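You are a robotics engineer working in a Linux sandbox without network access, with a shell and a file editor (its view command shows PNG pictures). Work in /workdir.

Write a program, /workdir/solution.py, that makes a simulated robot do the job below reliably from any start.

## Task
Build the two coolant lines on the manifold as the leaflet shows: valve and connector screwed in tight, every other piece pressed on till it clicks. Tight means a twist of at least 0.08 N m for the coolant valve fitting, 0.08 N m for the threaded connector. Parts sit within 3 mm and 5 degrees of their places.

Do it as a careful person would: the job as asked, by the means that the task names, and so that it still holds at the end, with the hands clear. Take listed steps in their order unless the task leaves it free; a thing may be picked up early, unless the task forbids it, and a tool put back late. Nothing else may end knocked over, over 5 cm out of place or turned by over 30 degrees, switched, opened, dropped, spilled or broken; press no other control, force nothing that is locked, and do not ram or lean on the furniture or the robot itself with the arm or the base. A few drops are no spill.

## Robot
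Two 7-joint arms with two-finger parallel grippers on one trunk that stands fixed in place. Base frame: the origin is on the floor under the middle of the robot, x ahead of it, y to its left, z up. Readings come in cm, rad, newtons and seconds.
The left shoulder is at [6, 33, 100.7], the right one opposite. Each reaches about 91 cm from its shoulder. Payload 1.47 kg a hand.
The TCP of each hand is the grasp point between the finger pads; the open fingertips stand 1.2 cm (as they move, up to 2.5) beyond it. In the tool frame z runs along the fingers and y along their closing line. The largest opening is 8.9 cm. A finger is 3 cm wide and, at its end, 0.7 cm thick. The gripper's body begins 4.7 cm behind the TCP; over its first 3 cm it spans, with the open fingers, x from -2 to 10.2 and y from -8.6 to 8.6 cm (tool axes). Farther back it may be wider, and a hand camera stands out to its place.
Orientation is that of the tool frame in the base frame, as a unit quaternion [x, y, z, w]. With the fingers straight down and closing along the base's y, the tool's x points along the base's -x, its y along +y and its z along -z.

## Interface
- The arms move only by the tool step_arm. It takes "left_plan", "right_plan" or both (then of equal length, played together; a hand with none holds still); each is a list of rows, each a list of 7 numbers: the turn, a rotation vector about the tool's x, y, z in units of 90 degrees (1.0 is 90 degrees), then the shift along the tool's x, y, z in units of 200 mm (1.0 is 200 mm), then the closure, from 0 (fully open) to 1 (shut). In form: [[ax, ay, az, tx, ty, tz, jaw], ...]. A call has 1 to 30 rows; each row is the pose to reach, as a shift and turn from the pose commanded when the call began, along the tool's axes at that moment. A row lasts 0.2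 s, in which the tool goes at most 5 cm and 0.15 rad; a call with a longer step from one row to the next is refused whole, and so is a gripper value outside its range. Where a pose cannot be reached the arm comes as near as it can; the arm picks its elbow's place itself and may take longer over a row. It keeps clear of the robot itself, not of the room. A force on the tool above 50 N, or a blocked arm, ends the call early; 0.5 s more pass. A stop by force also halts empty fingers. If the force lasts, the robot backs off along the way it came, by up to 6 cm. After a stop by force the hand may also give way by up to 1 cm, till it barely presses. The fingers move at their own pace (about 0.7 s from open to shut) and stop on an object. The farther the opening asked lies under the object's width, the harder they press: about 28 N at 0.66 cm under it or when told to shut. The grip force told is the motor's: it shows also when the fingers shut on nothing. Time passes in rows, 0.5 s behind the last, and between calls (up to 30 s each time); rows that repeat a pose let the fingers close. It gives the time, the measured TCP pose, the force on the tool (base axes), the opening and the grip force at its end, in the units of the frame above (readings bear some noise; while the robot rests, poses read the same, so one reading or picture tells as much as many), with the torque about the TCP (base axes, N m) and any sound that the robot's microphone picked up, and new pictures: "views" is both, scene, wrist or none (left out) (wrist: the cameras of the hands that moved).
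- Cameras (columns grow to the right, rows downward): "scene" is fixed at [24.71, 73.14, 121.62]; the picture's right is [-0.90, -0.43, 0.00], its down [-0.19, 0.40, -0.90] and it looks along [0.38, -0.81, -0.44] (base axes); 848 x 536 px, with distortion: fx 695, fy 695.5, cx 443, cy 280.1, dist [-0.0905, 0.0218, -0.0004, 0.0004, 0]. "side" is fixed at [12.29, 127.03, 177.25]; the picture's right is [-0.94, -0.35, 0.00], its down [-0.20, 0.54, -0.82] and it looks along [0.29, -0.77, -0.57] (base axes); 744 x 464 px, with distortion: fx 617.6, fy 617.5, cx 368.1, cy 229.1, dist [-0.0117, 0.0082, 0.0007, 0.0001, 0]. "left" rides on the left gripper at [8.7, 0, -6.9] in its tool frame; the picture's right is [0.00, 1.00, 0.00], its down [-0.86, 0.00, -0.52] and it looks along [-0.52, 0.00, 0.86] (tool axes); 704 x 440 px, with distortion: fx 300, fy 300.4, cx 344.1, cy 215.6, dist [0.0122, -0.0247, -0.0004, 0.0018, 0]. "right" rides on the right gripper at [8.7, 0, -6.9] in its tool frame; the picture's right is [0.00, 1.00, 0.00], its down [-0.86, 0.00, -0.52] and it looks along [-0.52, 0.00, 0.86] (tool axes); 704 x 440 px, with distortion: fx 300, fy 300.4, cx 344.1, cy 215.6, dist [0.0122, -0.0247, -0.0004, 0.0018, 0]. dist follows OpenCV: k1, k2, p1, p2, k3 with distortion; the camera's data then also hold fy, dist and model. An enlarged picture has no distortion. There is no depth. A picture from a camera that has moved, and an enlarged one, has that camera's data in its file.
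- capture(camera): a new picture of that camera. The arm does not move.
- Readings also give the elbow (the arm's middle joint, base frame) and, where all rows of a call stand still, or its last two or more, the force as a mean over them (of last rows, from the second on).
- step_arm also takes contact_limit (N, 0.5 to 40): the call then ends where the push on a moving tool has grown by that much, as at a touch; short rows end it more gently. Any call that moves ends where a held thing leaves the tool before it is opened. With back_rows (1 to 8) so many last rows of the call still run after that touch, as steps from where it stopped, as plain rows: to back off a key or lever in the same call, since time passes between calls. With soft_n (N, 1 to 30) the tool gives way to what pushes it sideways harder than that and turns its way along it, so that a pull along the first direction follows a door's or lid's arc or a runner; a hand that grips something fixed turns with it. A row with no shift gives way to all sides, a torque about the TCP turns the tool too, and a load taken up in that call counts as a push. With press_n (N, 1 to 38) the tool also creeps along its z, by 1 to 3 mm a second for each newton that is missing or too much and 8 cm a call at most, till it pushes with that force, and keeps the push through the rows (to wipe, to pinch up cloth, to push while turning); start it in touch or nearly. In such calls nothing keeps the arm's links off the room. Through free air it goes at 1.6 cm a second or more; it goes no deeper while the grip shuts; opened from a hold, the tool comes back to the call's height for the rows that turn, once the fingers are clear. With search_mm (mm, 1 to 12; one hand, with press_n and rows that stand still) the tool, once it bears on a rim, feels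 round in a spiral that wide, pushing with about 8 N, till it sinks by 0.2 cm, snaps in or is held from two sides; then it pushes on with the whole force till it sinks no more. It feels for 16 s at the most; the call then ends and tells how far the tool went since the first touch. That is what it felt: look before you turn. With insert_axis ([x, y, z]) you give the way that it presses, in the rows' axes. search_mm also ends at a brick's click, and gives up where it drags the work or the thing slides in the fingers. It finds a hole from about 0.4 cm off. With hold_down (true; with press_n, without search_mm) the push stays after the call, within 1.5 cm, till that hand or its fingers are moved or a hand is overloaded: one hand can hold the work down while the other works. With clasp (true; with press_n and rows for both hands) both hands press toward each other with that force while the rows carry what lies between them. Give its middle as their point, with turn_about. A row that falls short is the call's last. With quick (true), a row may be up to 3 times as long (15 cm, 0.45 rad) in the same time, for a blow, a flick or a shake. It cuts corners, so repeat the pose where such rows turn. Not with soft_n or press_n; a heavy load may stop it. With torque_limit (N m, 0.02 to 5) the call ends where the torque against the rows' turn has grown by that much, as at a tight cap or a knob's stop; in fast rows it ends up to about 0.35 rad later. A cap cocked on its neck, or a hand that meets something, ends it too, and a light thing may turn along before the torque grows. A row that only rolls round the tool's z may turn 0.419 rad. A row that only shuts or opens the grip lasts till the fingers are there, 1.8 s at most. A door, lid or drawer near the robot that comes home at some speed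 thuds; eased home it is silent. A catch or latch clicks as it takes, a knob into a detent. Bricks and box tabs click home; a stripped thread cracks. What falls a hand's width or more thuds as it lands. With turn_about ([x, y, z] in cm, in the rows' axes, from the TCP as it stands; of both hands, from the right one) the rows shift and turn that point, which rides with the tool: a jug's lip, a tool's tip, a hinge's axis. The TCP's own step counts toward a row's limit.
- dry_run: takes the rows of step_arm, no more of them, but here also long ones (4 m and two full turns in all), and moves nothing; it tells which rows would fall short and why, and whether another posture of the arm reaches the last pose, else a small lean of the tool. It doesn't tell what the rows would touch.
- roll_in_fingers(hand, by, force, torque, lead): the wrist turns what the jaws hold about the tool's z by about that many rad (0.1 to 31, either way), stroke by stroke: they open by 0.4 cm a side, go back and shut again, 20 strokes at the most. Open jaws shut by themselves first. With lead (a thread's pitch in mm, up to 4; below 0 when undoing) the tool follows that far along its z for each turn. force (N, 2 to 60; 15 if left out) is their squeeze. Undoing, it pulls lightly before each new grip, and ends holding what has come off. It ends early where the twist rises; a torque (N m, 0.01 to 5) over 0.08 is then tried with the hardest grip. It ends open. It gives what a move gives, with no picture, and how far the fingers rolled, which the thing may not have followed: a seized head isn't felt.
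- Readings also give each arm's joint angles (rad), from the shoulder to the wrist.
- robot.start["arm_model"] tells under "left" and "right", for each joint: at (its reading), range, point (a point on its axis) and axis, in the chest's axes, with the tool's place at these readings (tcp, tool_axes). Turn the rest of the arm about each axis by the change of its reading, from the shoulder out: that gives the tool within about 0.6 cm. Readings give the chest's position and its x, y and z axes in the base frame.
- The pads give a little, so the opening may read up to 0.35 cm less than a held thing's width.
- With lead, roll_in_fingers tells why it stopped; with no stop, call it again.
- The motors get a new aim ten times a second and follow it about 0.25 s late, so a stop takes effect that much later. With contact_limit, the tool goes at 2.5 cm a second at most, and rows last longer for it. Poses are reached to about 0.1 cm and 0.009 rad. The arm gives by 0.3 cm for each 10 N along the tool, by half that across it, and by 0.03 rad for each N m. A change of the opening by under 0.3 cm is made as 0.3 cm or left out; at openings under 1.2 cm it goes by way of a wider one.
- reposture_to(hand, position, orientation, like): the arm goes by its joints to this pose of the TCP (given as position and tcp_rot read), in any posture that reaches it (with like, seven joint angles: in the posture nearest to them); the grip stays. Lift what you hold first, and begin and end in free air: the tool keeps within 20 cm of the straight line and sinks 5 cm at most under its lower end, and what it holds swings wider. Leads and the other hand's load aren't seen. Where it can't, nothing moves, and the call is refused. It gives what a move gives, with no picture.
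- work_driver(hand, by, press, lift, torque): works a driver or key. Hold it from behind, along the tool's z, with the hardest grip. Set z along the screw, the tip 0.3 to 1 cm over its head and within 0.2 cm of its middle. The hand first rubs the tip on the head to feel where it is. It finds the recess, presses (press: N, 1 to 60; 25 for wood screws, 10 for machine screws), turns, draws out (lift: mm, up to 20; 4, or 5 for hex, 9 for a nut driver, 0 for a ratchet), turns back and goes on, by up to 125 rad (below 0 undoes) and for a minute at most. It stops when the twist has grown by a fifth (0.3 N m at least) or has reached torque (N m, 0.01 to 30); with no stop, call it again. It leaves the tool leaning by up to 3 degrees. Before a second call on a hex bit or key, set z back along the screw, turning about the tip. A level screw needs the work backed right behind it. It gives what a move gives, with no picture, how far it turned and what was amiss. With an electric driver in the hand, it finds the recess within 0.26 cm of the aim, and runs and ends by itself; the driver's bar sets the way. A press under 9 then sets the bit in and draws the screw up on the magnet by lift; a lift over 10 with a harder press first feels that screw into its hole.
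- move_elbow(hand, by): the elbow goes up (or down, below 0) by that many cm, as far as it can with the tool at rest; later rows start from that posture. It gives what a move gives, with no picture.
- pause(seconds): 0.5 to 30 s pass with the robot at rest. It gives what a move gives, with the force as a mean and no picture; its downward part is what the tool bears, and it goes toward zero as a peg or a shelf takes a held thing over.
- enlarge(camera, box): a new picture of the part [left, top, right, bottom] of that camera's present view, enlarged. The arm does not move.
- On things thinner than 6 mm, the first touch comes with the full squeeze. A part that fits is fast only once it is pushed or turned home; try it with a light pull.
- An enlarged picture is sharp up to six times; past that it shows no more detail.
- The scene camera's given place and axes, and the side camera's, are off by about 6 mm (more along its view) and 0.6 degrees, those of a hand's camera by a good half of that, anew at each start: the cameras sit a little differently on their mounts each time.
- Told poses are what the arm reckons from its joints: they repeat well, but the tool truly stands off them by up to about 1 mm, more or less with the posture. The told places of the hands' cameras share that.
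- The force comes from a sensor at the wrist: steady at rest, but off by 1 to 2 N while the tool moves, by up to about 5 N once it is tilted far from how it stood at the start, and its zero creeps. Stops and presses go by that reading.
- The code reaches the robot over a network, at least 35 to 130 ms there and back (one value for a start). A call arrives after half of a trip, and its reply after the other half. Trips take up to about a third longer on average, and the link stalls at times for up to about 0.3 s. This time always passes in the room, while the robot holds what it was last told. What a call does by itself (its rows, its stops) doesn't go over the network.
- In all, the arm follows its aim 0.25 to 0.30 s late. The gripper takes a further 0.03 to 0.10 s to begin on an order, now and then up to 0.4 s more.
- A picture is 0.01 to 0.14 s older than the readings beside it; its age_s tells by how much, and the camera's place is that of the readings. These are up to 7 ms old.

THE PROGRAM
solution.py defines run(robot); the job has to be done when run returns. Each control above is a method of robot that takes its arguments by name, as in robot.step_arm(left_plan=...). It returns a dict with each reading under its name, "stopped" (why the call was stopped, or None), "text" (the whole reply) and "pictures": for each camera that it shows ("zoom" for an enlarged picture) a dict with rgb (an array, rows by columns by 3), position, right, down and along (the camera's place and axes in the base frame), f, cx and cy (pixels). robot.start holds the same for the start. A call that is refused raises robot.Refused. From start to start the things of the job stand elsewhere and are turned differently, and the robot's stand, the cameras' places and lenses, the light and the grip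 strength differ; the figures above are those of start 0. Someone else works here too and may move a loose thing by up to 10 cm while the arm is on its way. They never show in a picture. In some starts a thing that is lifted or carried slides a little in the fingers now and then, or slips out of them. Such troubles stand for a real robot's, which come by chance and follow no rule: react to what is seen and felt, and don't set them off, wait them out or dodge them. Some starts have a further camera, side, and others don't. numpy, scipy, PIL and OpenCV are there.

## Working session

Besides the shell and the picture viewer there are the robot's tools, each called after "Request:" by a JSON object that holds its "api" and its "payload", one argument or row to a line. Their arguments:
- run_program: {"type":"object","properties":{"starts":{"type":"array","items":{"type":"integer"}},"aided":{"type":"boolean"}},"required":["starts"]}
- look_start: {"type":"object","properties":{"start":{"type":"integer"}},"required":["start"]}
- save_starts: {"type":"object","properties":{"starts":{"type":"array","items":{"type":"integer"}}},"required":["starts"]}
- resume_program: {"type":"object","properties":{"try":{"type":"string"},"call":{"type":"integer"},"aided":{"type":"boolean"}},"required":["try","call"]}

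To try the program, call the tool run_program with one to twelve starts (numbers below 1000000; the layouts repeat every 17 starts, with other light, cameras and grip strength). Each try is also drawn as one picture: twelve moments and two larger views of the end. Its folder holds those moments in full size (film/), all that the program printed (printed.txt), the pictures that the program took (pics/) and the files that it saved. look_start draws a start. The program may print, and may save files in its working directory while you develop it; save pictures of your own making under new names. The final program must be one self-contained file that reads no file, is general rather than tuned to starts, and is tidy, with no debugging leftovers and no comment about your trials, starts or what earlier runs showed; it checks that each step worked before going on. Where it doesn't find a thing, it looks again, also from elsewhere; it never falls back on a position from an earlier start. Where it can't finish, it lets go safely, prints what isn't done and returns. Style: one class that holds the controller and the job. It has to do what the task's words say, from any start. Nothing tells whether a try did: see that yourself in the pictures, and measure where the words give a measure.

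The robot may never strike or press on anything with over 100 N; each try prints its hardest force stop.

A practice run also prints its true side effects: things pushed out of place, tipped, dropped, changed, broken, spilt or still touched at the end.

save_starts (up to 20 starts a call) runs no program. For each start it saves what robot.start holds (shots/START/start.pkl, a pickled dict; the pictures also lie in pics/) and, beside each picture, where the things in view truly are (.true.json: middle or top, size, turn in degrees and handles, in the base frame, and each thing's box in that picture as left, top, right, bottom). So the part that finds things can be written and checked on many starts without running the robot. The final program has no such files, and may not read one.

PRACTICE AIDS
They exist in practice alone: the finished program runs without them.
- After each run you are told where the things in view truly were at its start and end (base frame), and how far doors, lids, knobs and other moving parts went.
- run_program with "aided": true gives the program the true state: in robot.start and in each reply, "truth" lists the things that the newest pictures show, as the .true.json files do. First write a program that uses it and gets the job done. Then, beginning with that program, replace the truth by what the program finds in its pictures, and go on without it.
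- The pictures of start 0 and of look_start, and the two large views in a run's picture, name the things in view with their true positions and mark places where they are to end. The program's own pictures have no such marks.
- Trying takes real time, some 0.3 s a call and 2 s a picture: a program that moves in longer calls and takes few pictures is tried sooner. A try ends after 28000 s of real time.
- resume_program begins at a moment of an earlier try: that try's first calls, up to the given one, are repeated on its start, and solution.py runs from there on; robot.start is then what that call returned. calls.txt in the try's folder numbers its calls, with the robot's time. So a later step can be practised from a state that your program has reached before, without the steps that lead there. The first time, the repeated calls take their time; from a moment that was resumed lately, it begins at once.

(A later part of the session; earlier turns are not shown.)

View /workdir/v/a.png

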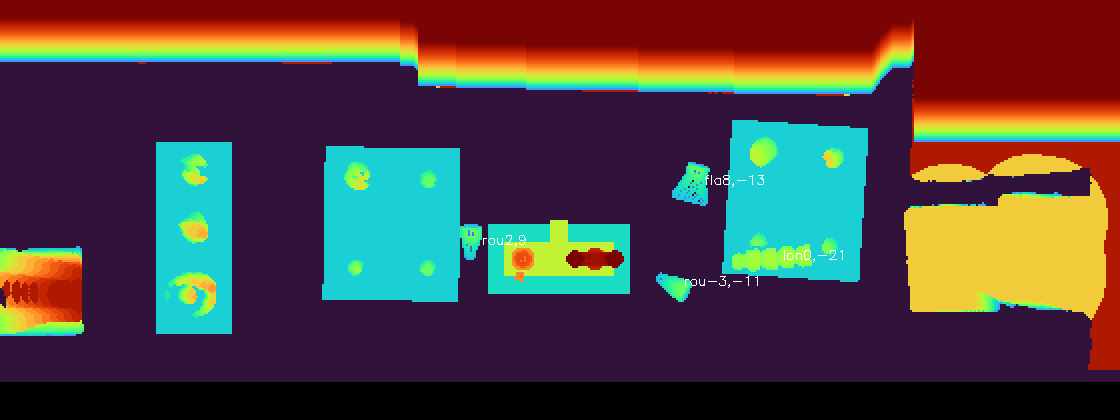

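```bash
cd /workdir && ls && wc -l src/*.py && cat mk.sh rs.sh sh.sh && cat src/g_class.py | sed -n 1,520p
```

```text
an.py
benches.pkl
c1.py
dbg.py
dev.py
e1.py
e10.py
e2.py
e3.py
e4.py
e5.py
e6.py
e7.py
e8.py
e9.py
ed.py
kin0.py
kin1.py
mapv.py
mk.sh
mont.py
pics
rect.py
rs.sh
runs
sh.sh
shots
solution.py
src
src_031
src_old
st.py
start0
t1.py
t10.py
t11.py
t12.py
t13.py
t14.py
t15.py
t16.py
t17.py
t18.py
t19.py
t2.py
t20.py
t3.py
t4.py
t5.py
t6.py
t7.py
t8.py
t9.py
tr.py
tr.sh
tt.sh
v
xlib.py
  238 src/a_core.py
  175 src/b_view.py
   81 src/c_parts.py
  236 src/d_fit.py
  169 src/e_map.py
  120 src/f_grasp.py
  854 src/g_class.py
 1873 total
#!/bin/bash
cd /workdir; if [ "$1" = final ]; then cat src/*.py > solution.py; else (cat src/*.py dbg.py; echo "${1}") > solution.py; fi; python -c "import ast;ast.parse(open('solution.py').read())"
#!/bin/bash
# rs.sh RUN START CALL [expfile] [settings]
cd /workdir; R=$(python -c "
import pickle,base64
print('RESUME=(%d,%r)'%($3,base64.b64encode(pickle.load(open('runs/%03d_start$2/log.pkl'%$1,'rb'))['states'][$3])))")
(cat src/*.py dbg.py; echo "$R"; [ -n "$4" ] && cat $4; echo "${5}") > solution.py; python -c "import ast;ast.parse(open('solution.py').read())"
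#!/bin/bash
# sh.sh RUN START FROM TO regex width : compact trace
/workdir/tr.sh $1 $2 $3 $4 "${5:-.}" 500 | sed 's/stopped in row [0-9]* ([a-z]* hand): //; s/np.float64//g; s/array//g; s/ cpu[0-9.]*//; s/ g2[78]\.[0-9]//; s/ g0\.[0-9]//; s/the force on the tool changed by as much as was asked/TOUCH/' | cut -c1-${6:-200}
# ---------------------------------------------------------------- the job

NO_LOAD = np.zeros((0, 3))
TIGHT_NM = 0.13
GRIP_BEARS, HARDEST_PUSH, ARM_STIFFNESS = 19, 34, 20
ATTEMPTS = 6


class Setback(Exception):
    """A step did not work out; the scene is looked at anew."""


class CoolantLines:
    def __init__(self, robot):
        self.robot = robot
        self.state = dict(robot.start)
        self.lens = {hand: robot.start["pictures"][hand] for hand in HANDS}
        self.arms = {hand: arm_geometry(robot.start, hand) for hand in HANDS}
        self.white = {hand: white_of(self.lens[hand]["rgb"]) for hand in HANDS}
        self.mount = {hand: np.zeros(7) for hand in HANDS}
        self.bench = {hand: pose() for hand in HANDS}
        self.opening = {hand: WIDEST for hand in HANDS}
        self.aim = {hand: self.told(hand) for hand in HANDS}
        self.idle = {hand: np.zeros(6) for hand in HANDS}
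        self.resting = dict.fromkeys(HANDS)
        self.hands, self.active, self.ends, self.lane = [], None, None, None
        self.steps, self.loose, self.held = leaflet_steps(), [], None
        self.ground = unmapped_bench()
        self.terrain = make_terrain(self.ground)
        self.clicks, self.setbacks, self.random = 0, 0, np.random.default_rng(0)

    # ------------------------------------------------------------ readings and plain moves

    def call(self, control, **arguments):
        try:
            reply = getattr(self.robot, control)(**arguments)
        except self.robot.Refused as refusal:
            raise Setback(f"{control} was refused: {refusal}") from refusal
        self.state.update(reply)
        self.clicks += any(word in line for line in reply["text"].splitlines() if "heard" in line for word in ("snap", "click"))
        return reply

    def told(self, hand):
        return pose(Rotation.from_quat(self.state[hand + "_tcp_rot"]).as_matrix(), self.state[hand + "_position"])

    def tool(self, hand):
        return inverse(self.bench[hand]) @ self.told(hand)

    def joints(self, hand):
        return np.array(self.state[hand + "_joint angles"])

    def width(self, hand):
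        return self.state[hand + "_gripper_width"]

    def wrench(self, hand):
        """The force and the torque on the tool as read, in the bench's axes."""
        return (np.array([self.state[hand + "_ft_force"], self.state[hand + "_ft_torque"]]) @ self.bench[hand][:3, :3]).ravel()

    def borne(self, hand):
        """How much force and torque have changed since the hand was last free."""
        return self.wrench(hand) - self.idle[hand]

    def shoulder(self, hand):
        return carry(inverse(self.bench[hand]), self.arms[hand].shoulder)

    def rows(self, hand, steps, **options):
        """Plays steps (a turn in rad and a shift in cm, in the tool's axes) with the present opening."""
        jaw = float(np.clip(1 - self.opening[hand] / WIDEST, 0, 1))
        plan = [[*map(float, np.asarray(step) / ([np.pi / 2] * 3 + [20] * 3)), jaw] for step in steps]
        reply = self.call("step_arm", **{hand + "_plan": plan}, **options)
        self.aim[hand] = self.aim[hand] @ pose(rot(steps[-1][:3]), steps[-1][3:])
        if reply["stopped"] or "press_n" in options:
            self.aim[hand] = self.told(hand)
        return reply

    def grip(self, hand, opening):
        self.opening[hand] = opening
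        self.rows(hand, np.zeros((2, 6)))

    def glide(self, hand, goal, stride=1.5, swing=0.12, **options):
        """Moves the tool straight to a pose, and tells whether something stopped it."""
        way = inverse(self.aim[hand]) @ self.bench[hand] @ goal
        turn, shift = rot_vector(way[:3, :3]), way[:3, 3]
        count = int(np.clip(np.ceil(max(length(shift) / stride, length(turn) / swing)), 1, 29))
        shares = [*np.arange(1, count + 1) / count, 1]
        return self.rows(hand, np.outer(shares, [*turn, *shift]), **options)["stopped"]

    def move_freely(self, hand, goal, stride=1.5):
        """Moves the tool straight to a pose where nothing should be in its way."""
        for _ in range(2):
            stopped = self.glide(hand, goal, stride, contact_limit=8)
            self.aim[hand], miss = self.told(hand), apart(self.tool(hand), goal)[0]
            if stopped or miss < 0.13:
                break
        if stopped or miss > 0.5:
            raise Setback("the hand was held up on its way")
        self.idle[hand] = self.wrench(hand)

    def relax(self, hand):
        """Gives way to what pushes on the tool, till little of that is left."""
        self.glide(hand, self.tool(hand), 0.4)
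        for _ in range(4):
            force = self.borne(hand)[:3]
            if length(force) < 3:
                break
            self.glide(hand, shifted(inverse(self.bench[hand]) @ self.aim[hand], force / ARM_STIFFNESS), 0.2)
        self.aim[hand] = self.told(hand)

    def twist(self, hand, angle, **options):
        """Turns the tool about the upright through its TCP, and tells whether something stopped it."""
        aim = inverse(self.bench[hand]) @ self.aim[hand]
        return self.glide(hand, turned(aim, rot_z(angle), aim[:3, 3]), **options)

    def feel_in(self, hand, force, reach):
        """Presses down, feeling round for the hole under what the hand holds."""
        self.rows(hand, np.zeros((3, 6)), press_n=force, search_mm=reach, insert_axis=(-self.tool(hand)[2, :3]).tolist())
        self.relax(hand)

    def push(self, hand, force):
        """Pushes straight down from a light touch till there is a click or this force; tells whether there was.

        The arm gives under the load, also sideways, so its aim is led on by what it has given.
        """
        start, clicks = self.tool(hand), self.clicks
        aim, borne = inverse(self.bench[hand]) @ self.aim[hand], 0.0
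        while self.clicks == clicks and borne < force and start[2, 3] - min(aim[2, 3] + 2.5, self.tool(hand)[2, 3]) < 1.0:
            aim = shifted(aim, (start - self.tool(hand))[:3, 3] * [1, 1, 0] - np.clip((force - borne) / 20, 0.12, 0.4) * Z)
            if self.glide(hand, aim, 0.1):
                break
            borne = self.borne(hand)[2]
        self.relax(hand)
        return self.clicks > clicks or borne >= force

    def view(self, hand, picture):
        return make_view(picture, self.white[hand], self.mount[hand], self.width(hand), self.bench[hand])

    def look(self, hand, box):
        return self.view(hand, self.call("enlarge", camera=hand, box=[int(v) for v in box])["pictures"]["zoom"])

    def look_at(self, hand, target, radius):
        """An enlarged view of what lies around a target."""
        lens = self.lens[hand]
        size = np.array(lens["rgb"].shape[1::-1])
        seen = carry(inverse(self.tool(hand) @ CAMERA), target)
        half = np.minimum(lens["f"] * radius / max(seen[2], 1) * np.array([1.3, 1]), size / 2)
        middle = np.clip([lens["cx"], lens["cy"]] + lens["f"] * seen[:2] / max(seen[2], 1), half, size - half)
        return self.look(hand, (*(middle - half), *(middle + half)))

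    # ------------------------------------------------------------ postures and routes

    def arm_places(self, hand, joints):
        """The tool's pose and the centres of balls that cover the arm, in the bench frame."""
        tools, balls = forward(self.arms[hand], joints)
        to_bench = inverse(self.bench[hand])
        return to_bench @ tools, carry(to_bench, balls)

    def set_lane(self, trust):
        """The arms stay within the bench's ends, where walls may stand, or at least no farther out than they are."""
        own = np.concatenate([[self.shoulder(hand)[1], *self.arm_places(hand, self.joints(hand))[1][:, 1]] for hand in HANDS])
        right, left = trust * self.ends + [9.5, -9.5]
        self.lane = min(right, own.min() - 1.5), max(left, own.max() + 1.5)
        self.resting = dict.fromkeys(HANDS)
        self.resting = {hand: self.rest_posture(hand) for hand in HANDS}

    def arm_room(self, hand, joints, terrain=None):
        """The room to spare between an arm and the bench, its ends and the robot's trunk.

        With a terrain to plan on, the other arm is taken to be at rest; else things count as they are now.
        """
        tools, balls = self.arm_places(hand, joints)
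        own = carry(self.bench[hand], balls)
        mine = np.concatenate([balls, carry(tools, HAND_BALLS)], -2)
        gaps_to = [mine[..., 1] - self.lane[0], self.lane[1] - mine[..., 1],
                   np.maximum(own[..., 0] - PLATFORM_FRONT, own[..., 2] - PLATFORM_TOP - 2) - ARM_RADIUS,
                   length(own[..., 5:, :2] - self.arms[hand].shoulder[:2]) - 17]
        other = HANDS[hand == "left"]
        other_joints = self.resting[other] if terrain else self.joints(other)
        if other_joints is not None:
            their_tool, theirs = self.arm_places(other, other_joints)
            theirs = np.vstack([theirs, carry(their_tool, HAND_BALLS)])
            gaps_to.append(length(mine[..., None, :] - theirs).min(-1) - 2 * ARM_RADIUS - 3)
        return np.minimum(headroom((terrain or self.terrain).arm, balls) - ARM_RADIUS, np.concatenate(gaps_to, -1).min(-1))

    def posture(self, hand, tool, near=None, terrain=None):
        """The easiest clear posture for a tool pose and its cost, or None; only such as an arm takes by itself."""
        joints = postures(self.arms[hand], self.bench[hand] @ tool)
        cost = strain(self.arms[hand], joints)
        if near is not None:
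            cost = cost + 0.15 * length(joints - near)
        order = np.argsort(cost)[:60]
        order = order[~np.tril(length(joints[order, None] - joints[order]) < 1.2, -1).any(1)]
        order = order[self.arm_room(hand, joints[order], terrain) > 0] if len(order) else order
        return Record(joints=joints[order[0]], cost=cost[order[0]]) if len(order) else None

    def load(self, hand):
        holds = self.held and self.held.hand == hand
        return carry(self.held.pose, self.held.part.shape.points[::9]) if holds else NO_LOAD

    def hand_room(self, hand, tools):
        """How far the hand and its load pass over everything."""
        fingers, body = hand_points(round(self.width(hand), 1))
        return headroom(self.terrain.passing, carry(tools, np.vstack([fingers[::5], body, self.load(hand)])))

    def route(self, hand, begin, end):
        """Postures from one toward another that keep clear of everything, as low and straight as may be."""
        arm, ends = self.arms[hand], np.array([begin, end])
        tools = self.arm_places(hand, ends)[0]
        first, last = tools[:, :3, 3]
        arm_room, hand_room = min(-1, self.arm_room(hand, ends).min() - 0.5), min(1.5, self.hand_room(hand, tools).min() - 0.3)
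        straight, swung = (first + last) / 2, self.arm_places(hand, (begin + end) / 2)[0][:3, 3]
        for rise, middle in product((0, 3, 6, 10, 15, 21), (straight, swung, (-9, *straight[1:]))):
            corners = np.array([first, first, middle, last, last])
            if self.held:
                corners[2, 0] = max(corners[2, 0], -5)
            corners[1:4, 2] = np.maximum(corners[1:4, 2], max(first[2], last[2]) + rise if rise else 0)
            shares = np.array([0, 0, 0.5, 1, 1])
            effort = np.cumsum([0, *(length(np.diff(corners, axis=0)) / 3 + np.diff(shares) * abs(end - begin).max() / 0.12)])
            at = np.linspace(0, effort[-1], int(effort[-1]) + 3)
            places, shares = np.stack([np.interp(at, effort, column) for column in corners.T], -1), np.interp(at, effort, shares)
            turns = self.arm_places(hand, begin + shares[:, None] * (end - begin))[0][:, :3, :3]
            if self.hand_room(hand, pose(turns, places)).min() > hand_room - 1:
                way = in_strides(arm, homing(arm, begin, end, carry(self.bench[hand], places), shares))[1:]
                taken = self.arm_places(hand, way)[0]
                if (max(apart(taken[-1], tools[1])) < 0.03 and self.hand_room(hand, taken).min() > hand_room
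                        and self.arm_room(hand, way).min() > arm_room):
                    return way
        return None

    def way_to(self, hand, joints):
        """A route to a posture, or else to one above the bench's front from which there is one; with its goal."""
        way = self.route(hand, self.joints(hand), joints)
        if way is not None:
            return way, joints
        for pitch, beside in product((0.5, 0.0, 1.0), (0.5, 0.0)):
            via = self.posture(hand, pose(rot_y(-pitch) @ TOOL_DOWN, (-9, beside * self.shoulder(hand)[1], 27)))
            way = self.route(hand, self.joints(hand), via.joints) if via else None
            if way is not None and self.route(hand, via.joints, joints) is not None:
                return way, via.joints
        raise Setback("no clear way for the arm")

    def travel(self, hand, joints):
        """Takes the arm to a posture through free air."""
        for _ in range(6):
            way, goal = self.way_to(hand, joints)
            if self.go_along(hand, way):
                self.bring_elbow(hand, goal)
                if goal is joints and (abs(self.joints(hand) - joints)[4:].max() < 1.5):
                    return
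        raise Setback("the arm does not take the posture")

    def go_along(self, hand, way):
        """Leads the tool as these postures would, and tells whether the arm has kept to them to the end."""
        for piece in np.array_split(way, len(way) // 13 + 1):
            tools = forward(self.arms[hand], piece)[0]
< truncated 50 characters >s
            reply = self.rows(hand, np.hstack([rot_vector(steps[:, :3, :3]), steps[:, :3, 3]]))
            distance, angle = apart(self.told(hand), tools[-1])
            self.aim[hand] = self.told(hand) if distance > 0.25 or angle > 0.03 else self.aim[hand]
            if reply["stopped"] or distance > 1 or angle > 0.1:
                raise Setback(f"the arm did not get through: {reply['stopped'] or 'it fell short'}")
            if abs(self.joints(hand) - piece[-1]).max() > 0.25:
                return False
        return True

    def bring_elbow(self, hand, joints):
        """Raises or lowers the elbow, with the tool at rest, toward where a posture has it."""
        arm = self.arms[hand]
        swivel = steer(arm, np.linspace(self.joints(hand), joints, 8), self.told(hand)[None])
        heights = forward(arm, swivel)[1][:, 0, 2]
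        lift = heights[heights.argmax() or -1] - heights[0]
        if abs(lift) > 0.6 and self.arm_room(hand, swivel).min() > min(-1.5, self.arm_room(hand, swivel[0]) - 0.5):
            self.call("move_elbow", hand=hand, by=float(lift))

    def above(self, hand, tool, least):
        """A tool pose raised till hand and load pass over everything."""
        return shifted(tool, max(least, 1.8 - self.hand_room(hand, tool)) * Z)

    def hover(self, hand, tool, near, least):
        found = self.posture(hand, self.above(hand, tool, least), near)
        if found is None:
            raise Setback("the arm cannot get above the place")
        self.travel(hand, found.joints)

    def rise(self, hand, least):
        self.move_freely(hand, self.above(hand, self.tool(hand), least))

    def rest_posture(self, hand):
        """A posture out of the other arm's way: before the own shoulder, with the hand's camera turned outward."""
        shoulder, plans = self.arms[hand].shoulder, []
        side = np.sign(shoulder[1])
        for ahead, outward, spin in product((25, 29, 34), (8, 4, 0, -5, -10), (1.5, 0.8, 0)):
            place = shoulder[0] + ahead, shoulder[1] + side * outward, self.bench[hand][2, 3] + 31
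            found = self.posture(hand, inverse(self.bench[hand]) @ pose(rot_z(side * spin) @ TOOL_DOWN, place), terrain=self.terrain)
            if found:
                plans.append((0.5 * found.cost + 0.1 * (ahead - outward) - 0.5 * spin, found.joints))
        return min(plans, key=lambda plan: plan[0])[1] if plans else self.joints(hand)

    def rest(self, hand):
        if max(apart(self.told(hand), forward(self.arms[hand], self.resting[hand])[0])) > 0.5:
            self.travel(hand, self.resting[hand])

    def use(self, hand):
        if self.active != hand:
            self.rest(HANDS[hand == "left"])
            self.active = hand

    # ------------------------------------------------------------ looking

    def vantages(self, hand, target, distance):
        """Postures from which the hand's camera sees a target clear of the fingers."""
        self.use(hand)
        self.grip(hand, WIDEST)
        outward = target - self.shoulder(hand)
        found = []
        for heading, pitch, spin in product((np.arctan2(outward[1], outward[0]), 0.0, 0.7, -0.7),
                                            np.radians([0, 20, 40, 60, 80]), np.radians(np.arange(0, 360, 45))):
            turn = rot_z(heading) @ rot_y(-pitch) @ TOOL_DOWN @ rot_z(spin)
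            sight = turn @ CAMERA[:3, :3] @ unit([0, -0.25, 1])
            tool = pose(turn, target - distance * sight - turn @ CAMERA[:3, 3])
            spot = self.posture(hand, tool, self.joints(hand)) if sight[2] < -0.45 and self.hand_room(hand, tool) > 1.5 else None
            if spot:
                hidden = headroom(self.terrain.fingers[2], target - np.arange(3, distance, 0.3)[:, None] * sight) < 0
                found.append(Record(joints=spot.joints, cost=spot.cost + 2 * hidden, sight=sight, turn=turn))
        return found

    def go_to_vantage(self, hand, spots, dislike):
        """Takes the camera to the best of these vantages that the arm can get to."""
        for spot in sorted(spots, key=lambda spot: spot.cost + dislike(spot))[:8]:
            if self.route(hand, self.joints(hand), spot.joints) is not None:
                self.travel(hand, spot.joints)
                return spot
        raise Setback("no place to look from")

    def close_views(self, hand, target, radius, steepness, toward=None):
        """Two near views of a target from different sides, looking down about this steeply and about this way."""
        def dislike(spot):
            return 4 * abs(spot.sight[2] + steepness) + (0 if toward is None else 4 * (1 - unit(spot.sight[:2]) @ toward[:2]))

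        spots = []
        for distance in (14, 18, 23, 28):
            spots += self.vantages(hand, target, distance) if len(spots) < 40 else []
        first = self.go_to_vantage(hand, spots, dislike)
        views = [self.look_at(hand, target, radius)]
        self.go_to_vantage(hand, spots, lambda spot: dislike(spot) + 0.2 * length(spot.joints - first.joints)
                           + 5 * max(0, 1.0 - angle_between(spot.sight, first.sight)))
        return views + [self.look_at(hand, target, radius)]

    def nearest_hand(self, point):
        return min(self.hands, key=lambda hand: length(point - self.shoulder(hand)) - 4 * (hand == self.active))

    def find_bench(self):
        """Finds the manifold in the hands' first views, else in views with the hands turned."""
        views = [self.view(hand, self.lens[hand]) for hand in HANDS]
        for swing in (0.5, -1.0, 0.5, None):
            bench, score = find_manifold(views)
            if score > 0.4:
                break
            if swing is None:
                raise Setback("the manifold is not to be seen")
            for hand in HANDS:
                self.glide(hand, turned(self.tool(hand), rot_z(swing), self.tool(hand)[:3, 3]), contact_limit=8)
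                views.append(self.view(hand, self.call("capture", camera=hand)["pictures"][hand]))
        self.bench, self.ends = {hand: bench for hand in HANDS}, bench_ends(views, bench)
        self.set_lane(0.88)

    def calibrate_hand(self, hand):
        """Measures the bench frame, as this arm reckons it, and its camera's mount from views of the manifold."""
        target = BLOCK_TOP / 2 * Z
        spots = self.vantages(hand, target, 17) + self.vantages(hand, target, 25)
        seen, views = [], []

        def sameness(spot):
            return -2.5 * min((0.5 * length(rot_vector(spot.turn @ old.turn.T)) + 2 * angle_between(spot.sight, old.sight)
                               for old in seen), default=-2 * spot.sight[2])

        while len(views) < 13:
            seen.append(self.go_to_vantage(hand, spots, sameness))
            views.append(self.look_at(hand, target, 9))
            if len(views) in (7, 10, 13):
                bench, mount, marks = calibrate(views, find_manifold(views, pose())[0])
                if marks >= 16:
                    self.bench[hand], self.mount[hand] = self.bench[hand] @ bench, mount
                    self.hands.append(hand)
                    return
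        print(f"The {hand} camera could not be calibrated.")

    def built(self):
        return [step.part for step in self.steps if step.part]

    def terrain_with(self, parts):
        return make_terrain(with_parts(self.ground, parts))

    def remap(self):
        self.terrain = self.terrain_with(self.loose + self.built())

    def survey(self, distance=30.0):
        """Looks over the whole bench: finds the loose parts and maps all else."""
        stations = [((-3, beside, 0), (0, 0, -1)) for beside in (-29, 0, 29)]
        stations += [((7, beside, 0), (0, 0, -1)) for beside in (-16, 16)]
        stations += [((3, beside, 0), (0.6, 0.01 * beside, -1)) for beside in (-35, -11, 11, 33)]
        first = self.nearest_hand(self.tool(self.active)[:3, 3]) == "left"
        views, (height, width) = [], self.lens["left"]["rgb"].shape[:2]
        for target, sight in sorted(stations, key=lambda station: station[0][1], reverse=first):
            hand = self.nearest_hand(target)
            try:
                self.go_to_vantage(hand, self.vantages(hand, np.array(target, float), distance),
                                   lambda spot: 5 * angle_between(spot.sight, sight) + 1.5 * (1 + spot.turn[1, 1]))
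            except Setback:
                continue
            views += [self.look(hand, (left * width, 0, (left + 0.57) * width, 0.68 * height)) for left in (0, 0.43)]
        if len(views) < 6:
            raise Setback("the bench cannot be looked over")
        self.ends = np.sort([*self.ends, *bench_ends(views, pose())])[[0, -1]]
        front, back = free_depth(views)
        wanted = [step.shape for step in self.steps if not step.part]
        self.loose = find_parts(views, (BACK > front - 2) & (BACK < back + 1) & (BESIDE < 48), wanted, self.built())
        self.ground = map_ground(views, front, back, self.loose + self.built())
        self.remap()
        self.set_lane(1.0)

    def inspect(self, part, views):
        """Fits a loose part and its neighbours to near views."""
        everything = self.loose + self.built()
        for near in sorted(self.loose, key=lambda other: length(other.frame[:3, 3] - part.frame[:3, 3])):
            if length(carry(near.frame, near.shape.middle) - carry(part.frame, part.shape.middle)) < 7:
                trial = Record(shape=near.shape, frame=near.frame)
                if refine(trial, views, [other for other in everything if other is not near]) > 0.42:
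                    near.frame = trial.frame
                elif near is part:
                    raise Setback(f"the {part.shape.name} is not where it was")
        self.remap()

    # ------------------------------------------------------------ planning

    def best_pinch(self, part, others, hands, for_fitting, sequel):
        """The best way for one of the hands to take a part that also allows what is to follow, or None.

        The sequel gives the worth of what follows, or None, from a hand, the part's pose in it and the width.
        """
        terrain = self.terrain_with(others)
        options = pinches(part, terrain, for_fitting)
        for option in options:
            option.merit += 0.15 * min(self.setbacks, 3) * self.random.normal()
        plans, settled, worth = [], set(), {}
        for option in sorted(options, key=lambda option: -option.merit):
            held, attitude = inverse(option.tool) @ part.frame, np.round(option.tool[:3, :3], 2).tobytes()
            for hand in hands if attitude not in settled else ():
                key = hand, *np.round(8 * held[:3, 2]), *np.round(4 * held[:3, 3])
                if key not in worth:
                    worth[key] = sequel(hand, held, option.width)
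                if worth[key] is not None:
                    settled.add(attitude)
                    found = self.posture(hand, option.tool, terrain=terrain)
                    if found and self.posture(hand, shifted(option.tool, 6 * Z), terrain=terrain):
                        plans.append(Record(**vars(option), hand=hand, joints=found.joints, held=held, fitting=for_fitting,
                                            value=option.merit + worth[key] - 0.4 * found.cost + 0.2 * (hand == self.active)))
            if len(plans) > 24:
                break
        return max(plans, key=lambda plan: plan.value, default=None)

    def best_tool(self, hand, tools, terrain, near=None):
        """Of tool poses with their merit, the best one that the arm reaches, or None."""
        plans = []
        outward = unit((tools[0][0][:3, 3] - self.shoulder(hand)) * [1, 1, 0]) if tools else None
        for tool, merit in sorted(tools, key=lambda entry: -entry[1] - entry[0][:3, 2] @ outward):
            found = self.posture(hand, tool, near, terrain) if len(plans) < 5 else None
            if found and self.posture(hand, shifted(tool, 5 * Z), terrain=terrain):
                plans.append(Record(tool=tool, joints=found.joints, value=merit - 0.4 * found.cost))
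        return max(plans, key=lambda plan: plan.value, default=None)

    def fitting_pinch(self, part, step, hands):
        """The best way to take a part from where it lies straight to its place, with the earlier steps done."""
        others = [other for other in self.loose if other is not part]
        others += [earlier.part or earlier for earlier in self.steps[:self.steps.index(step)]]
        terrain = self.terrain_with(others)

        def sequel(hand, held, width):
            plan = self.best_tool(hand, upright_tools(step, held, width, terrain), terrain)
            return plan and plan.value

        return self.best_pinch(part, others, hands, True, sequel)

    def step_of(self, part):
        """The last step that may still need this part."""
        return [step for step in self.steps if step.shape is part.shape and not step.part][-1]

    def handy_places(self, part):
        """Some free spots and headings at which a part would lie ready for its step."""
        others = [other for other in self.loose if other is not part]
        heights, step, places = with_parts(self.ground, others + self.built()), self.step_of(part), []
        kept, self.loose = self.loose, others
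        for spot in free_spots(heights, part.shape)[:8]:
            for heading in np.radians([0, 180, 90, 270, 45, 135, 225, 315]) if len(places) < 4 else ():
                trial = Record(shape=part.shape, frame=laid_down(part.shape, spot, heading, pose(rot(np.pi / 2 * X))))
                if headroom(spread(heights, 0.8), carry(trial.frame, part.shape.skin)) > -0.1 and len(places) < 4:
                    plan = self.fitting_pinch(trial, step, self.hands)
                    if plan and plan.merit > (1.0 if part.shape is FLAT_NOZZLE else 2.0):
                        places.append((spot, heading))
        self.loose = kept
        return places

    def laying_tools(self, shape, places, held, width, terrain):
        """Tool poses that lay a held part down at these places, each with its merit."""
        tools = []
        for rank, (spot, heading) in enumerate(places):
            tool = laid_down(shape, spot, heading, held) @ inverse(held)
            drop = max(0, TIP_GAP - headroom(terrain.fingers[2], carry(tool, finger_sweep(round(width, 1)))))
            if drop < 0.5 and headroom(terrain.hand, carry(tool, hand_points(round(width + 1, 1))[1])) > 0.6:
                tools.append((shifted(tool, drop * Z), -0.1 * rank - 2 * drop))
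        return tools

    def moving_pinch(self, part, places, hands):
        """The best way to take a part to one of these places."""
        others = [other for other in self.loose if other is not part] + self.built()
        terrain = self.terrain_with(others)

        def sequel(hand, held, width):
            plan = self.best_tool(hand, self.laying_tools(part.shape, places, held, width, terrain), terrain)
            return plan and plan.value
```

```bash
cd /workdir && sed -n 520,860p src/g_class.py
```

```text
        return self.best_pinch(part, others, hands, False, sequel)

    def ease(self, part, others):
        """The merit of the best way to pick a part up at all among these others."""
        plan = self.best_pinch(part, others, self.hands, False, lambda *_: 0.0)
        return plan.merit if plan else -np.inf

    # ------------------------------------------------------------ handling

    def take(self, part, planner):
        """Looks closely at a loose part and picks it up as the planner (given the hands to choose from) says."""
        plan = planner(self.hands)
        if plan is None:
            return False
        hand, middle = plan.hand, carry(part.frame, part.shape.middle)
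        views = self.close_views(hand, middle, 7.0, 0.87)
        self.inspect(part, views)
        plan = planner([hand])
        if plan is None:
            return False
        self.hover(hand, plan.tool, plan.joints, 5.5)
        views.append(self.look_at(hand, middle, 7.0))
        if coverage(part.shape, part.frame, views[-1]) < 0.7:
            raise Setback(f"the {part.shape.name} has been moved")
        self.grip(hand, plan.opening)
        self.move_freely(hand, shifted(plan.tool, -2.2 * plan.down))
        shallow = plan.depth < 0.3
        if shallow:
            self.move_freely(hand, shifted(plan.tool, -0.5 * plan.down), 0.5)
        touched = self.glide(hand, shifted(plan.tool, 0.35 * shallow * plan.down), 0.06 if shallow else 0.25, contact_limit=3)
        miss = (self.tool(hand) - plan.tool)[:3, 3]
        if touched:
            self.glide(hand, shifted(self.tool(hand), -0.02 * plan.down))
        if -miss @ plan.down > max(0.2, plan.depth - 0.3):
            raise Setback(f"the fingers met something beside the {part.shape.name}")
        self.grip(hand, 0.0)
        if not -0.5 - 0.8 * (part.shape is VALVE) < self.width(hand) - plan.width < 0.3 + 0.8 * (part.shape is VALVE):
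            raise Setback(f"the fingers did not close on the {part.shape.name}")
        slid = (self.tool(hand) - plan.tool)[:3, 3] @ plan.tool[:3, :3] * [1, 0, 1]
        self.held = Record(hand=hand, part=part, pose=shifted(plan.held, -slid), width=self.width(hand))
        if part.shape is VALVE and plan.fitting:
            self.held.pose[1, 3] = np.sign(self.held.pose[1, 1]) * (self.held.width / 2 - 1.08)
        self.loose.remove(part)
        self.remap()
        self.move_freely(hand, shifted(self.tool(hand), -1.5 * plan.down), 0.5)
        self.rise(hand, 3.5)
        self.check_hold()
        return True

    def check_hold(self):
        """Makes sure that the part is still in the fingers, and sees how it sits there."""
        hand, shape = self.held.hand, self.held.part.shape
        if abs(self.width(hand) - self.held.width) > 0.5:
            raise Setback(f"the {shape.name} slipped out of the fingers")
        tool = self.tool(hand)
        frame = tool @ self.held.pose
        view = self.look_at(hand, carry(frame, shape.middle), shape.radius + 1.2)
        firm = np.array([0.7, 0.7 if shape is VALVE else 3.0, 0.7, 2.5, 2.5, 2.5])[:, None] * np.kron(np.eye(2), tool[:3, :3].T)
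        alike = [other for other in self.loose + self.built() if other.shape.colour == shape.colour]
        for spreads in ((0.6, 0.4, 0.3, 0.2), (0.15, 0.1, 0.07, 0.07, 0.05)):
            frame = fit(shape, frame, evidence(shape, frame, [view], alike, 2 * spreads[0]), spreads, firm)
        if coverage(shape, frame, view) < 0.35:
            raise Setback(f"the {shape.name} is not seen in the fingers")
        ends = np.outer([0, shape.height], Z)
        if length(carry(frame, ends) - carry(tool @ self.held.pose, ends)).max() > 0.25:
            self.held.pose = inverse(tool) @ frame

    def release(self):
        """Opens the fingers, and tells where the part is left."""
        hand, part = self.held.hand, self.held.part
        part.frame, self.held = self.tool(hand) @ self.held.pose, None
        self.grip(hand, min(WIDEST, self.width(hand) + 0.15 + 2 * PLAY))
        return part

    def lay_down(self, places):
        hand = self.held.hand
        tools = self.laying_tools(self.held.part.shape, places, self.held.pose, self.held.width, self.terrain)
        plan = self.best_tool(hand, tools, self.terrain, self.joints(hand))
        if plan is None:
            raise Setback(f"no place to lay the {self.held.part.shape.name} down")
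        self.hover(hand, plan.tool, plan.joints, 4.0)
        self.move_freely(hand, shifted(plan.tool, 1.2 * Z))
        self.glide(hand, shifted(plan.tool, -0.1 * Z), 0.15, contact_limit=2.5)
        self.loose.append(self.release())
        self.remap()
        self.rise(hand, 4.0)

    def relocate(self, part, depth=2):
        """Moves a part to where it lies ready for its step, after any neighbour that is in the fingers' way."""
        places = self.handy_places(part)
        if not places:
            raise Setback(f"no free place for the {part.shape.name}")
        if self.take(part, lambda hands: self.moving_pinch(part, places, hands)):
            self.lay_down(places)
            return
        others = [other for other in self.loose if other is not part]
        near = [other for other in others if length(other.frame[:3, 3] - part.frame[:3, 3]) < 10]
        if not near or not depth:
            raise Setback(f"the fingers cannot get at the {part.shape.name}")
        self.relocate(max(near, key=lambda gone: (self.ease(part, [o for o in others if o is not gone] + self.built()),
                                                  -length(gone.frame[:3, 3] - part.frame[:3, 3]))), depth - 1)

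    def make_way(self, step):
        """Moves away the parts that could no longer be picked up once this step's part stands."""
        for part in list(self.loose):
            if length(part.frame[:2, 3] - step.frame[:2, 3]) < 17 and self.step_of(part) is not step:
                after = self.ease(part, self.built() + [step])
                if after < 1.5 and after < self.ease(part, self.built()) - 0.4:
                    self.relocate(part)

    def fetch(self, step):
        for _ in range(4):
            parts = [part for part in self.loose if part.shape is step.shape]
            if not parts:
                raise Setback(f"the {step.shape.name} is not to be found")
            parts.sort(key=lambda part: length(part.frame[:2, 3]))
            for part in parts:
                if self.take(part, lambda hands: self.fitting_pinch(part, step, hands)):
                    return
            self.relocate(parts[0])
        raise Setback(f"the {step.shape.name} cannot be taken in a way that fits")

    def set_on(self, step):
        """Stands the held part in its port or on its ball; one that goes on a ball is pressed as hard as the grip bears."""
        hand, name = self.held.hand, step.shape.name
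        plan = self.best_tool(hand, upright_tools(step, self.held.pose, self.held.width, self.terrain), self.terrain, self.joints(hand))
        if plan is None:
            raise Setback(f"the {name} is not held in a way that fits")
        foot = plan.tool @ self.held.pose
        self.hover(hand, plan.tool, plan.joints, 3.0)
        self.move_freely(hand, shifted(plan.tool, 2.5 * Z))
        self.check_hold()
        options = [tool for tool, _ in upright_tools(step, self.held.pose, self.held.width, self.terrain)]
        goal = min(options, key=lambda tool: length(rot_vector(tool[:3, :3] @ plan.tool[:3, :3].T)), default=None)
        if goal is None or length(rot_vector(goal[:3, :3] @ plan.tool[:3, :3].T)) > 0.6:
            raise Setback(f"the {name} has slid in the fingers")
        self.move_freely(hand, shifted(goal, 1.8 * Z), 0.5)
        self.move_freely(hand, shifted(goal, 1.3 * Z), 0.25)
        clicks = self.clicks
        self.glide(hand, shifted(goal, -0.25 * Z), 0.1, contact_limit=4)

        def height():
            return (self.tool(hand) @ self.held.pose - foot)[2, 3] - SEATED * bool(step.below)

        first = height()
        if first > 0.22:
            self.feel_in(hand, 8, 4)
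        if height() > 0.42 + 0.1 * (first - height() > 0.3):
            raise Setback(f"the {name} did not find its place")
        if step.below and self.clicks == clicks:
            self.push(hand, GRIP_BEARS)
        step.part, step.done = self.release(), self.clicks > clicks
        step.part.frame[:3, 3] = foot[:3, 3]
        self.remap()
        self.rise(hand, 2.0)

    def reach_down(self, place, turns, opening, twist=0.0):
        """Brings a hand above a place, fingertips down, in one of these headings; it may have to twist from there."""
        plans = []
        for hand, turn in product(self.hands, turns):
            tool = pose(rot_z(turn) @ TOOL_DOWN, place + fingertip(opening) * Z)
            found = [self.posture(hand, turned(tool, rot_z(share * twist), place), terrain=self.terrain) for share in (0, 0.5, 1)]
            if all(found) and abs(found[0].joints - found[2].joints).max() < abs(twist) + 0.8:
                plans.append((sum(f.cost for f in found) / 3 + 0.1 * length(found[0].joints - self.joints(hand))
                              - 0.5 * (hand == self.active), hand, tool, found[0].joints))
        if not plans:
            raise Setback("no arm reaches the place from above")
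        _, hand, tool, joints = min(plans, key=lambda plan: plan[0])
        self.use(hand)
        self.hover(hand, tool, joints, 3.0)
        self.grip(hand, opening)
        return hand, tool

    def pinch_ball(self, step, twist=0.0):
        """Takes a fitting that stands in its port by its ball, from above."""
        place = step.part.frame[:3, 3] + (step.shape.height - 1.25) * Z
        hand, tool = self.reach_down(place, np.radians(np.arange(0, 360, 30)), 2.8, twist)
        self.move_freely(hand, shifted(tool, 1.5 * Z))
        self.move_freely(hand, tool, 0.3)
        self.grip(hand, 0.0)
        if abs(self.width(hand) - 1.45) > 0.25:
            raise Setback(f"the fingers did not close on the {step.shape.name}'s ball")
        return hand, tool

    def turn_in_port(self, step, twist):
        """Lifts a fitting just off its thread, turns it and sets it down again."""
        hand, tool = self.pinch_ball(step, twist)
        self.glide(hand, shifted(tool, 0.27 * Z), 0.1)
        self.twist(hand, twist)
        self.glide(hand, shifted(self.tool(hand), -0.5 * Z), 0.08, contact_limit=4)
        self.let_go_of_ball(hand)
        step.part.frame = step.part.frame @ pose(rot_z(twist))

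    def let_go_of_ball(self, hand):
        self.relax(hand)
        self.grip(hand, 2.8)
        self.rise(hand, 2.0)

    def screw_in(self, step):
        """Starts a fitting's thread under a light push, and runs it in till a little of it is left."""
        hand, tool = self.pinch_ball(step, -0.8)
        self.glide(hand, shifted(tool, -0.3 * Z), 0.1)
        self.twist(hand, -0.8)
        self.glide(hand, self.tool(hand))
        self.call("roll_in_fingers", hand=hand, by=THREAD_TURNS * 2 * np.pi - 1.3, force=15, torque=0.06, lead=THREAD_PITCH_MM)
        self.aim[hand], step.part.frame[2, 3] = self.told(hand), step.frame[2, 3]
        self.let_go_of_ball(hand)

    def tighten(self, step, beyond):
        """Turns a fitting on in small steps till it resists enough, and by an angle beyond; tells whether it did."""
        hand, _ = self.pinch_ball(step, -1.7)
        for _ in range(16):
            self.twist(hand, -0.1 if self.borne(hand)[5] < 0.04 else -0.035)
            if self.borne(hand)[5] > TIGHT_NM:
                self.twist(hand, -beyond)
                break
        tight = self.borne(hand)[5] > TIGHT_NM - 0.02
        self.let_go_of_ball(hand)
        return tight

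    def press_on(self, step):
        """Presses a part that sits on its ball down with the fingertips, till it clicks."""
        top = step.frame[:3, 3] + step.shape.height * Z
        turns = np.radians([0, 180] if step.shape.wide else np.arange(0, 360, 30))
        hand, tool = self.reach_down(top, turns, 3.3 if step.shape is BRANCH else 0.0)
        self.move_freely(hand, shifted(tool, 0.8 * Z))
        self.glide(hand, shifted(tool, -0.3 * Z), 0.1, contact_limit=3)
        step.done = self.push(hand, HARDEST_PUSH)
        self.glide(hand, shifted(tool, 1.5 * Z))
        self.rise(hand, 1.0)

    def examine(self, step):
        """Looks at a step's place, notes how its part stands there, and tells how far that is from finished."""
        middle, facing = carry(step.frame, step.shape.middle), step.part.frame[:3, 1] if step.shape is VALVE else None
        views = self.close_views(self.nearest_hand(middle), middle, step.shape.radius + 2.5, 0.55, facing)
        part, others = Record(shape=step.shape, frame=step.part.frame), [part for part in self.built() if part is not step.part]
        score = refine(part, views, others + self.loose, 0.4)
        offset = (part.frame - step.frame)[:3, 3]
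        turn = step.frame[:3, :3].T @ part.frame[:3, :3]
        found = Record(score=score, aside=length(offset[:2]), high=offset[2], tilt=angle_between(turn[:, 2], Z),
                       twist=np.arctan2(turn[1, 0], turn[0, 0]))
        if score < 0.3 or found.aside > 0.4 or found.high > 0.75 or found.tilt > 0.25:
            step.part, step.done = None, False
            raise Setback(f"the {step.shape.name} does not stand in its place")
        step.part.frame = step.frame @ pose(rot_z(found.twist), max(found.high, 0) * Z)
        self.remap()
        return found

    def fasten(self, step):
        """Screws a fitting tight. Its thread takes whole turns, so the valve's handle is first set as it is to end."""
        found = self.examine(step)
        if found.high > 0.25:
            for _ in range(5 if step.shape is VALVE else 0):
                if abs(found.twist) > 0.035:
                    self.turn_in_port(step, np.clip(-found.twist, -2, 2))
                    found = self.examine(step)
            self.screw_in(step)
        step.done = any(self.tighten(step, 0.03) for _ in range(4))
        short = self.examine(step).twist if step.done and step.shape is VALVE else 0.0
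        if 0.05 < short < 0.25:
            step.done = self.tighten(step, short + 0.03)

    def carry_out(self, step):
        if step.part is None:
            self.make_way(step)
            self.fetch(step)
            self.set_on(step)
        if not step.done and step.below:
            self.examine(step)
            self.press_on(step)
        elif not step.done:
            self.fasten(step)
        if self.examine(step).high > 0.25 or not step.done:
            step.done = False
            raise Setback(f"the {step.shape.name} is not home")

    def clear_hand(self):
        """Lays down what is still held, and gets the hand clear of things."""
        hand = self.active
        if self.held and self.width(hand) > 0.5:
            self.glide(hand, self.above(hand, self.tool(hand), 1.0), contact_limit=15)
            spots = free_spots(with_parts(self.ground, self.loose + self.built()), self.held.part.shape)
            self.lay_down(list(product(spots[:4], np.radians(np.arange(0, 360, 45)))))
        self.held = None
        if self.opening[hand] == 0:
            self.grip(hand, self.width(hand) + 2 * PLAY)
        self.glide(hand, self.above(hand, self.tool(hand), 1.0), contact_limit=15)

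    def recover(self):
        self.clear_hand()
        self.survey(30.0 - 3 * (self.setbacks % 3))

    def persist(self, action, remedy):
        """Does something, again after a remedy each time it does not work out, and tells whether it did."""
        for self.setbacks in range(ATTEMPTS):
            try:
                if self.setbacks:
                    remedy()
                action()
                return True
            except Setback as setback:
                print(f"Setback: {setback}.")
        return False

    def prepare(self):
        if self.ends is None:
            self.find_bench()
        for hand in sorted(HANDS, key=lambda hand: -length(self.shoulder(hand))):
            if hand not in self.hands and length(self.shoulder(hand)[:2]) < 78:
                self.calibrate_hand(hand)
        if not self.hands:
            raise Setback("no camera could be calibrated")
        self.set_lane(1.0)
        self.survey()

    def build(self):
        return all(self.persist(lambda: self.carry_out(step), self.recover) for step in self.steps if not step.done)

    def withdraw(self):
        if self.held or self.opening[self.active] == 0:
            self.clear_hand()
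        for hand in HANDS:
            self.rest(hand)

    def run(self):
        built = self.persist(self.prepare, lambda: self.active and self.clear_hand()) and self.build()
        if self.active:
            self.persist(self.withdraw, self.clear_hand)
        undone = [step.shape.name for step in self.steps if not step.done]
        print("Both coolant lines are built." if built else "Not done: " + ", ".join(undone))


def run(robot):
    CoolantLines(robot).run()
```

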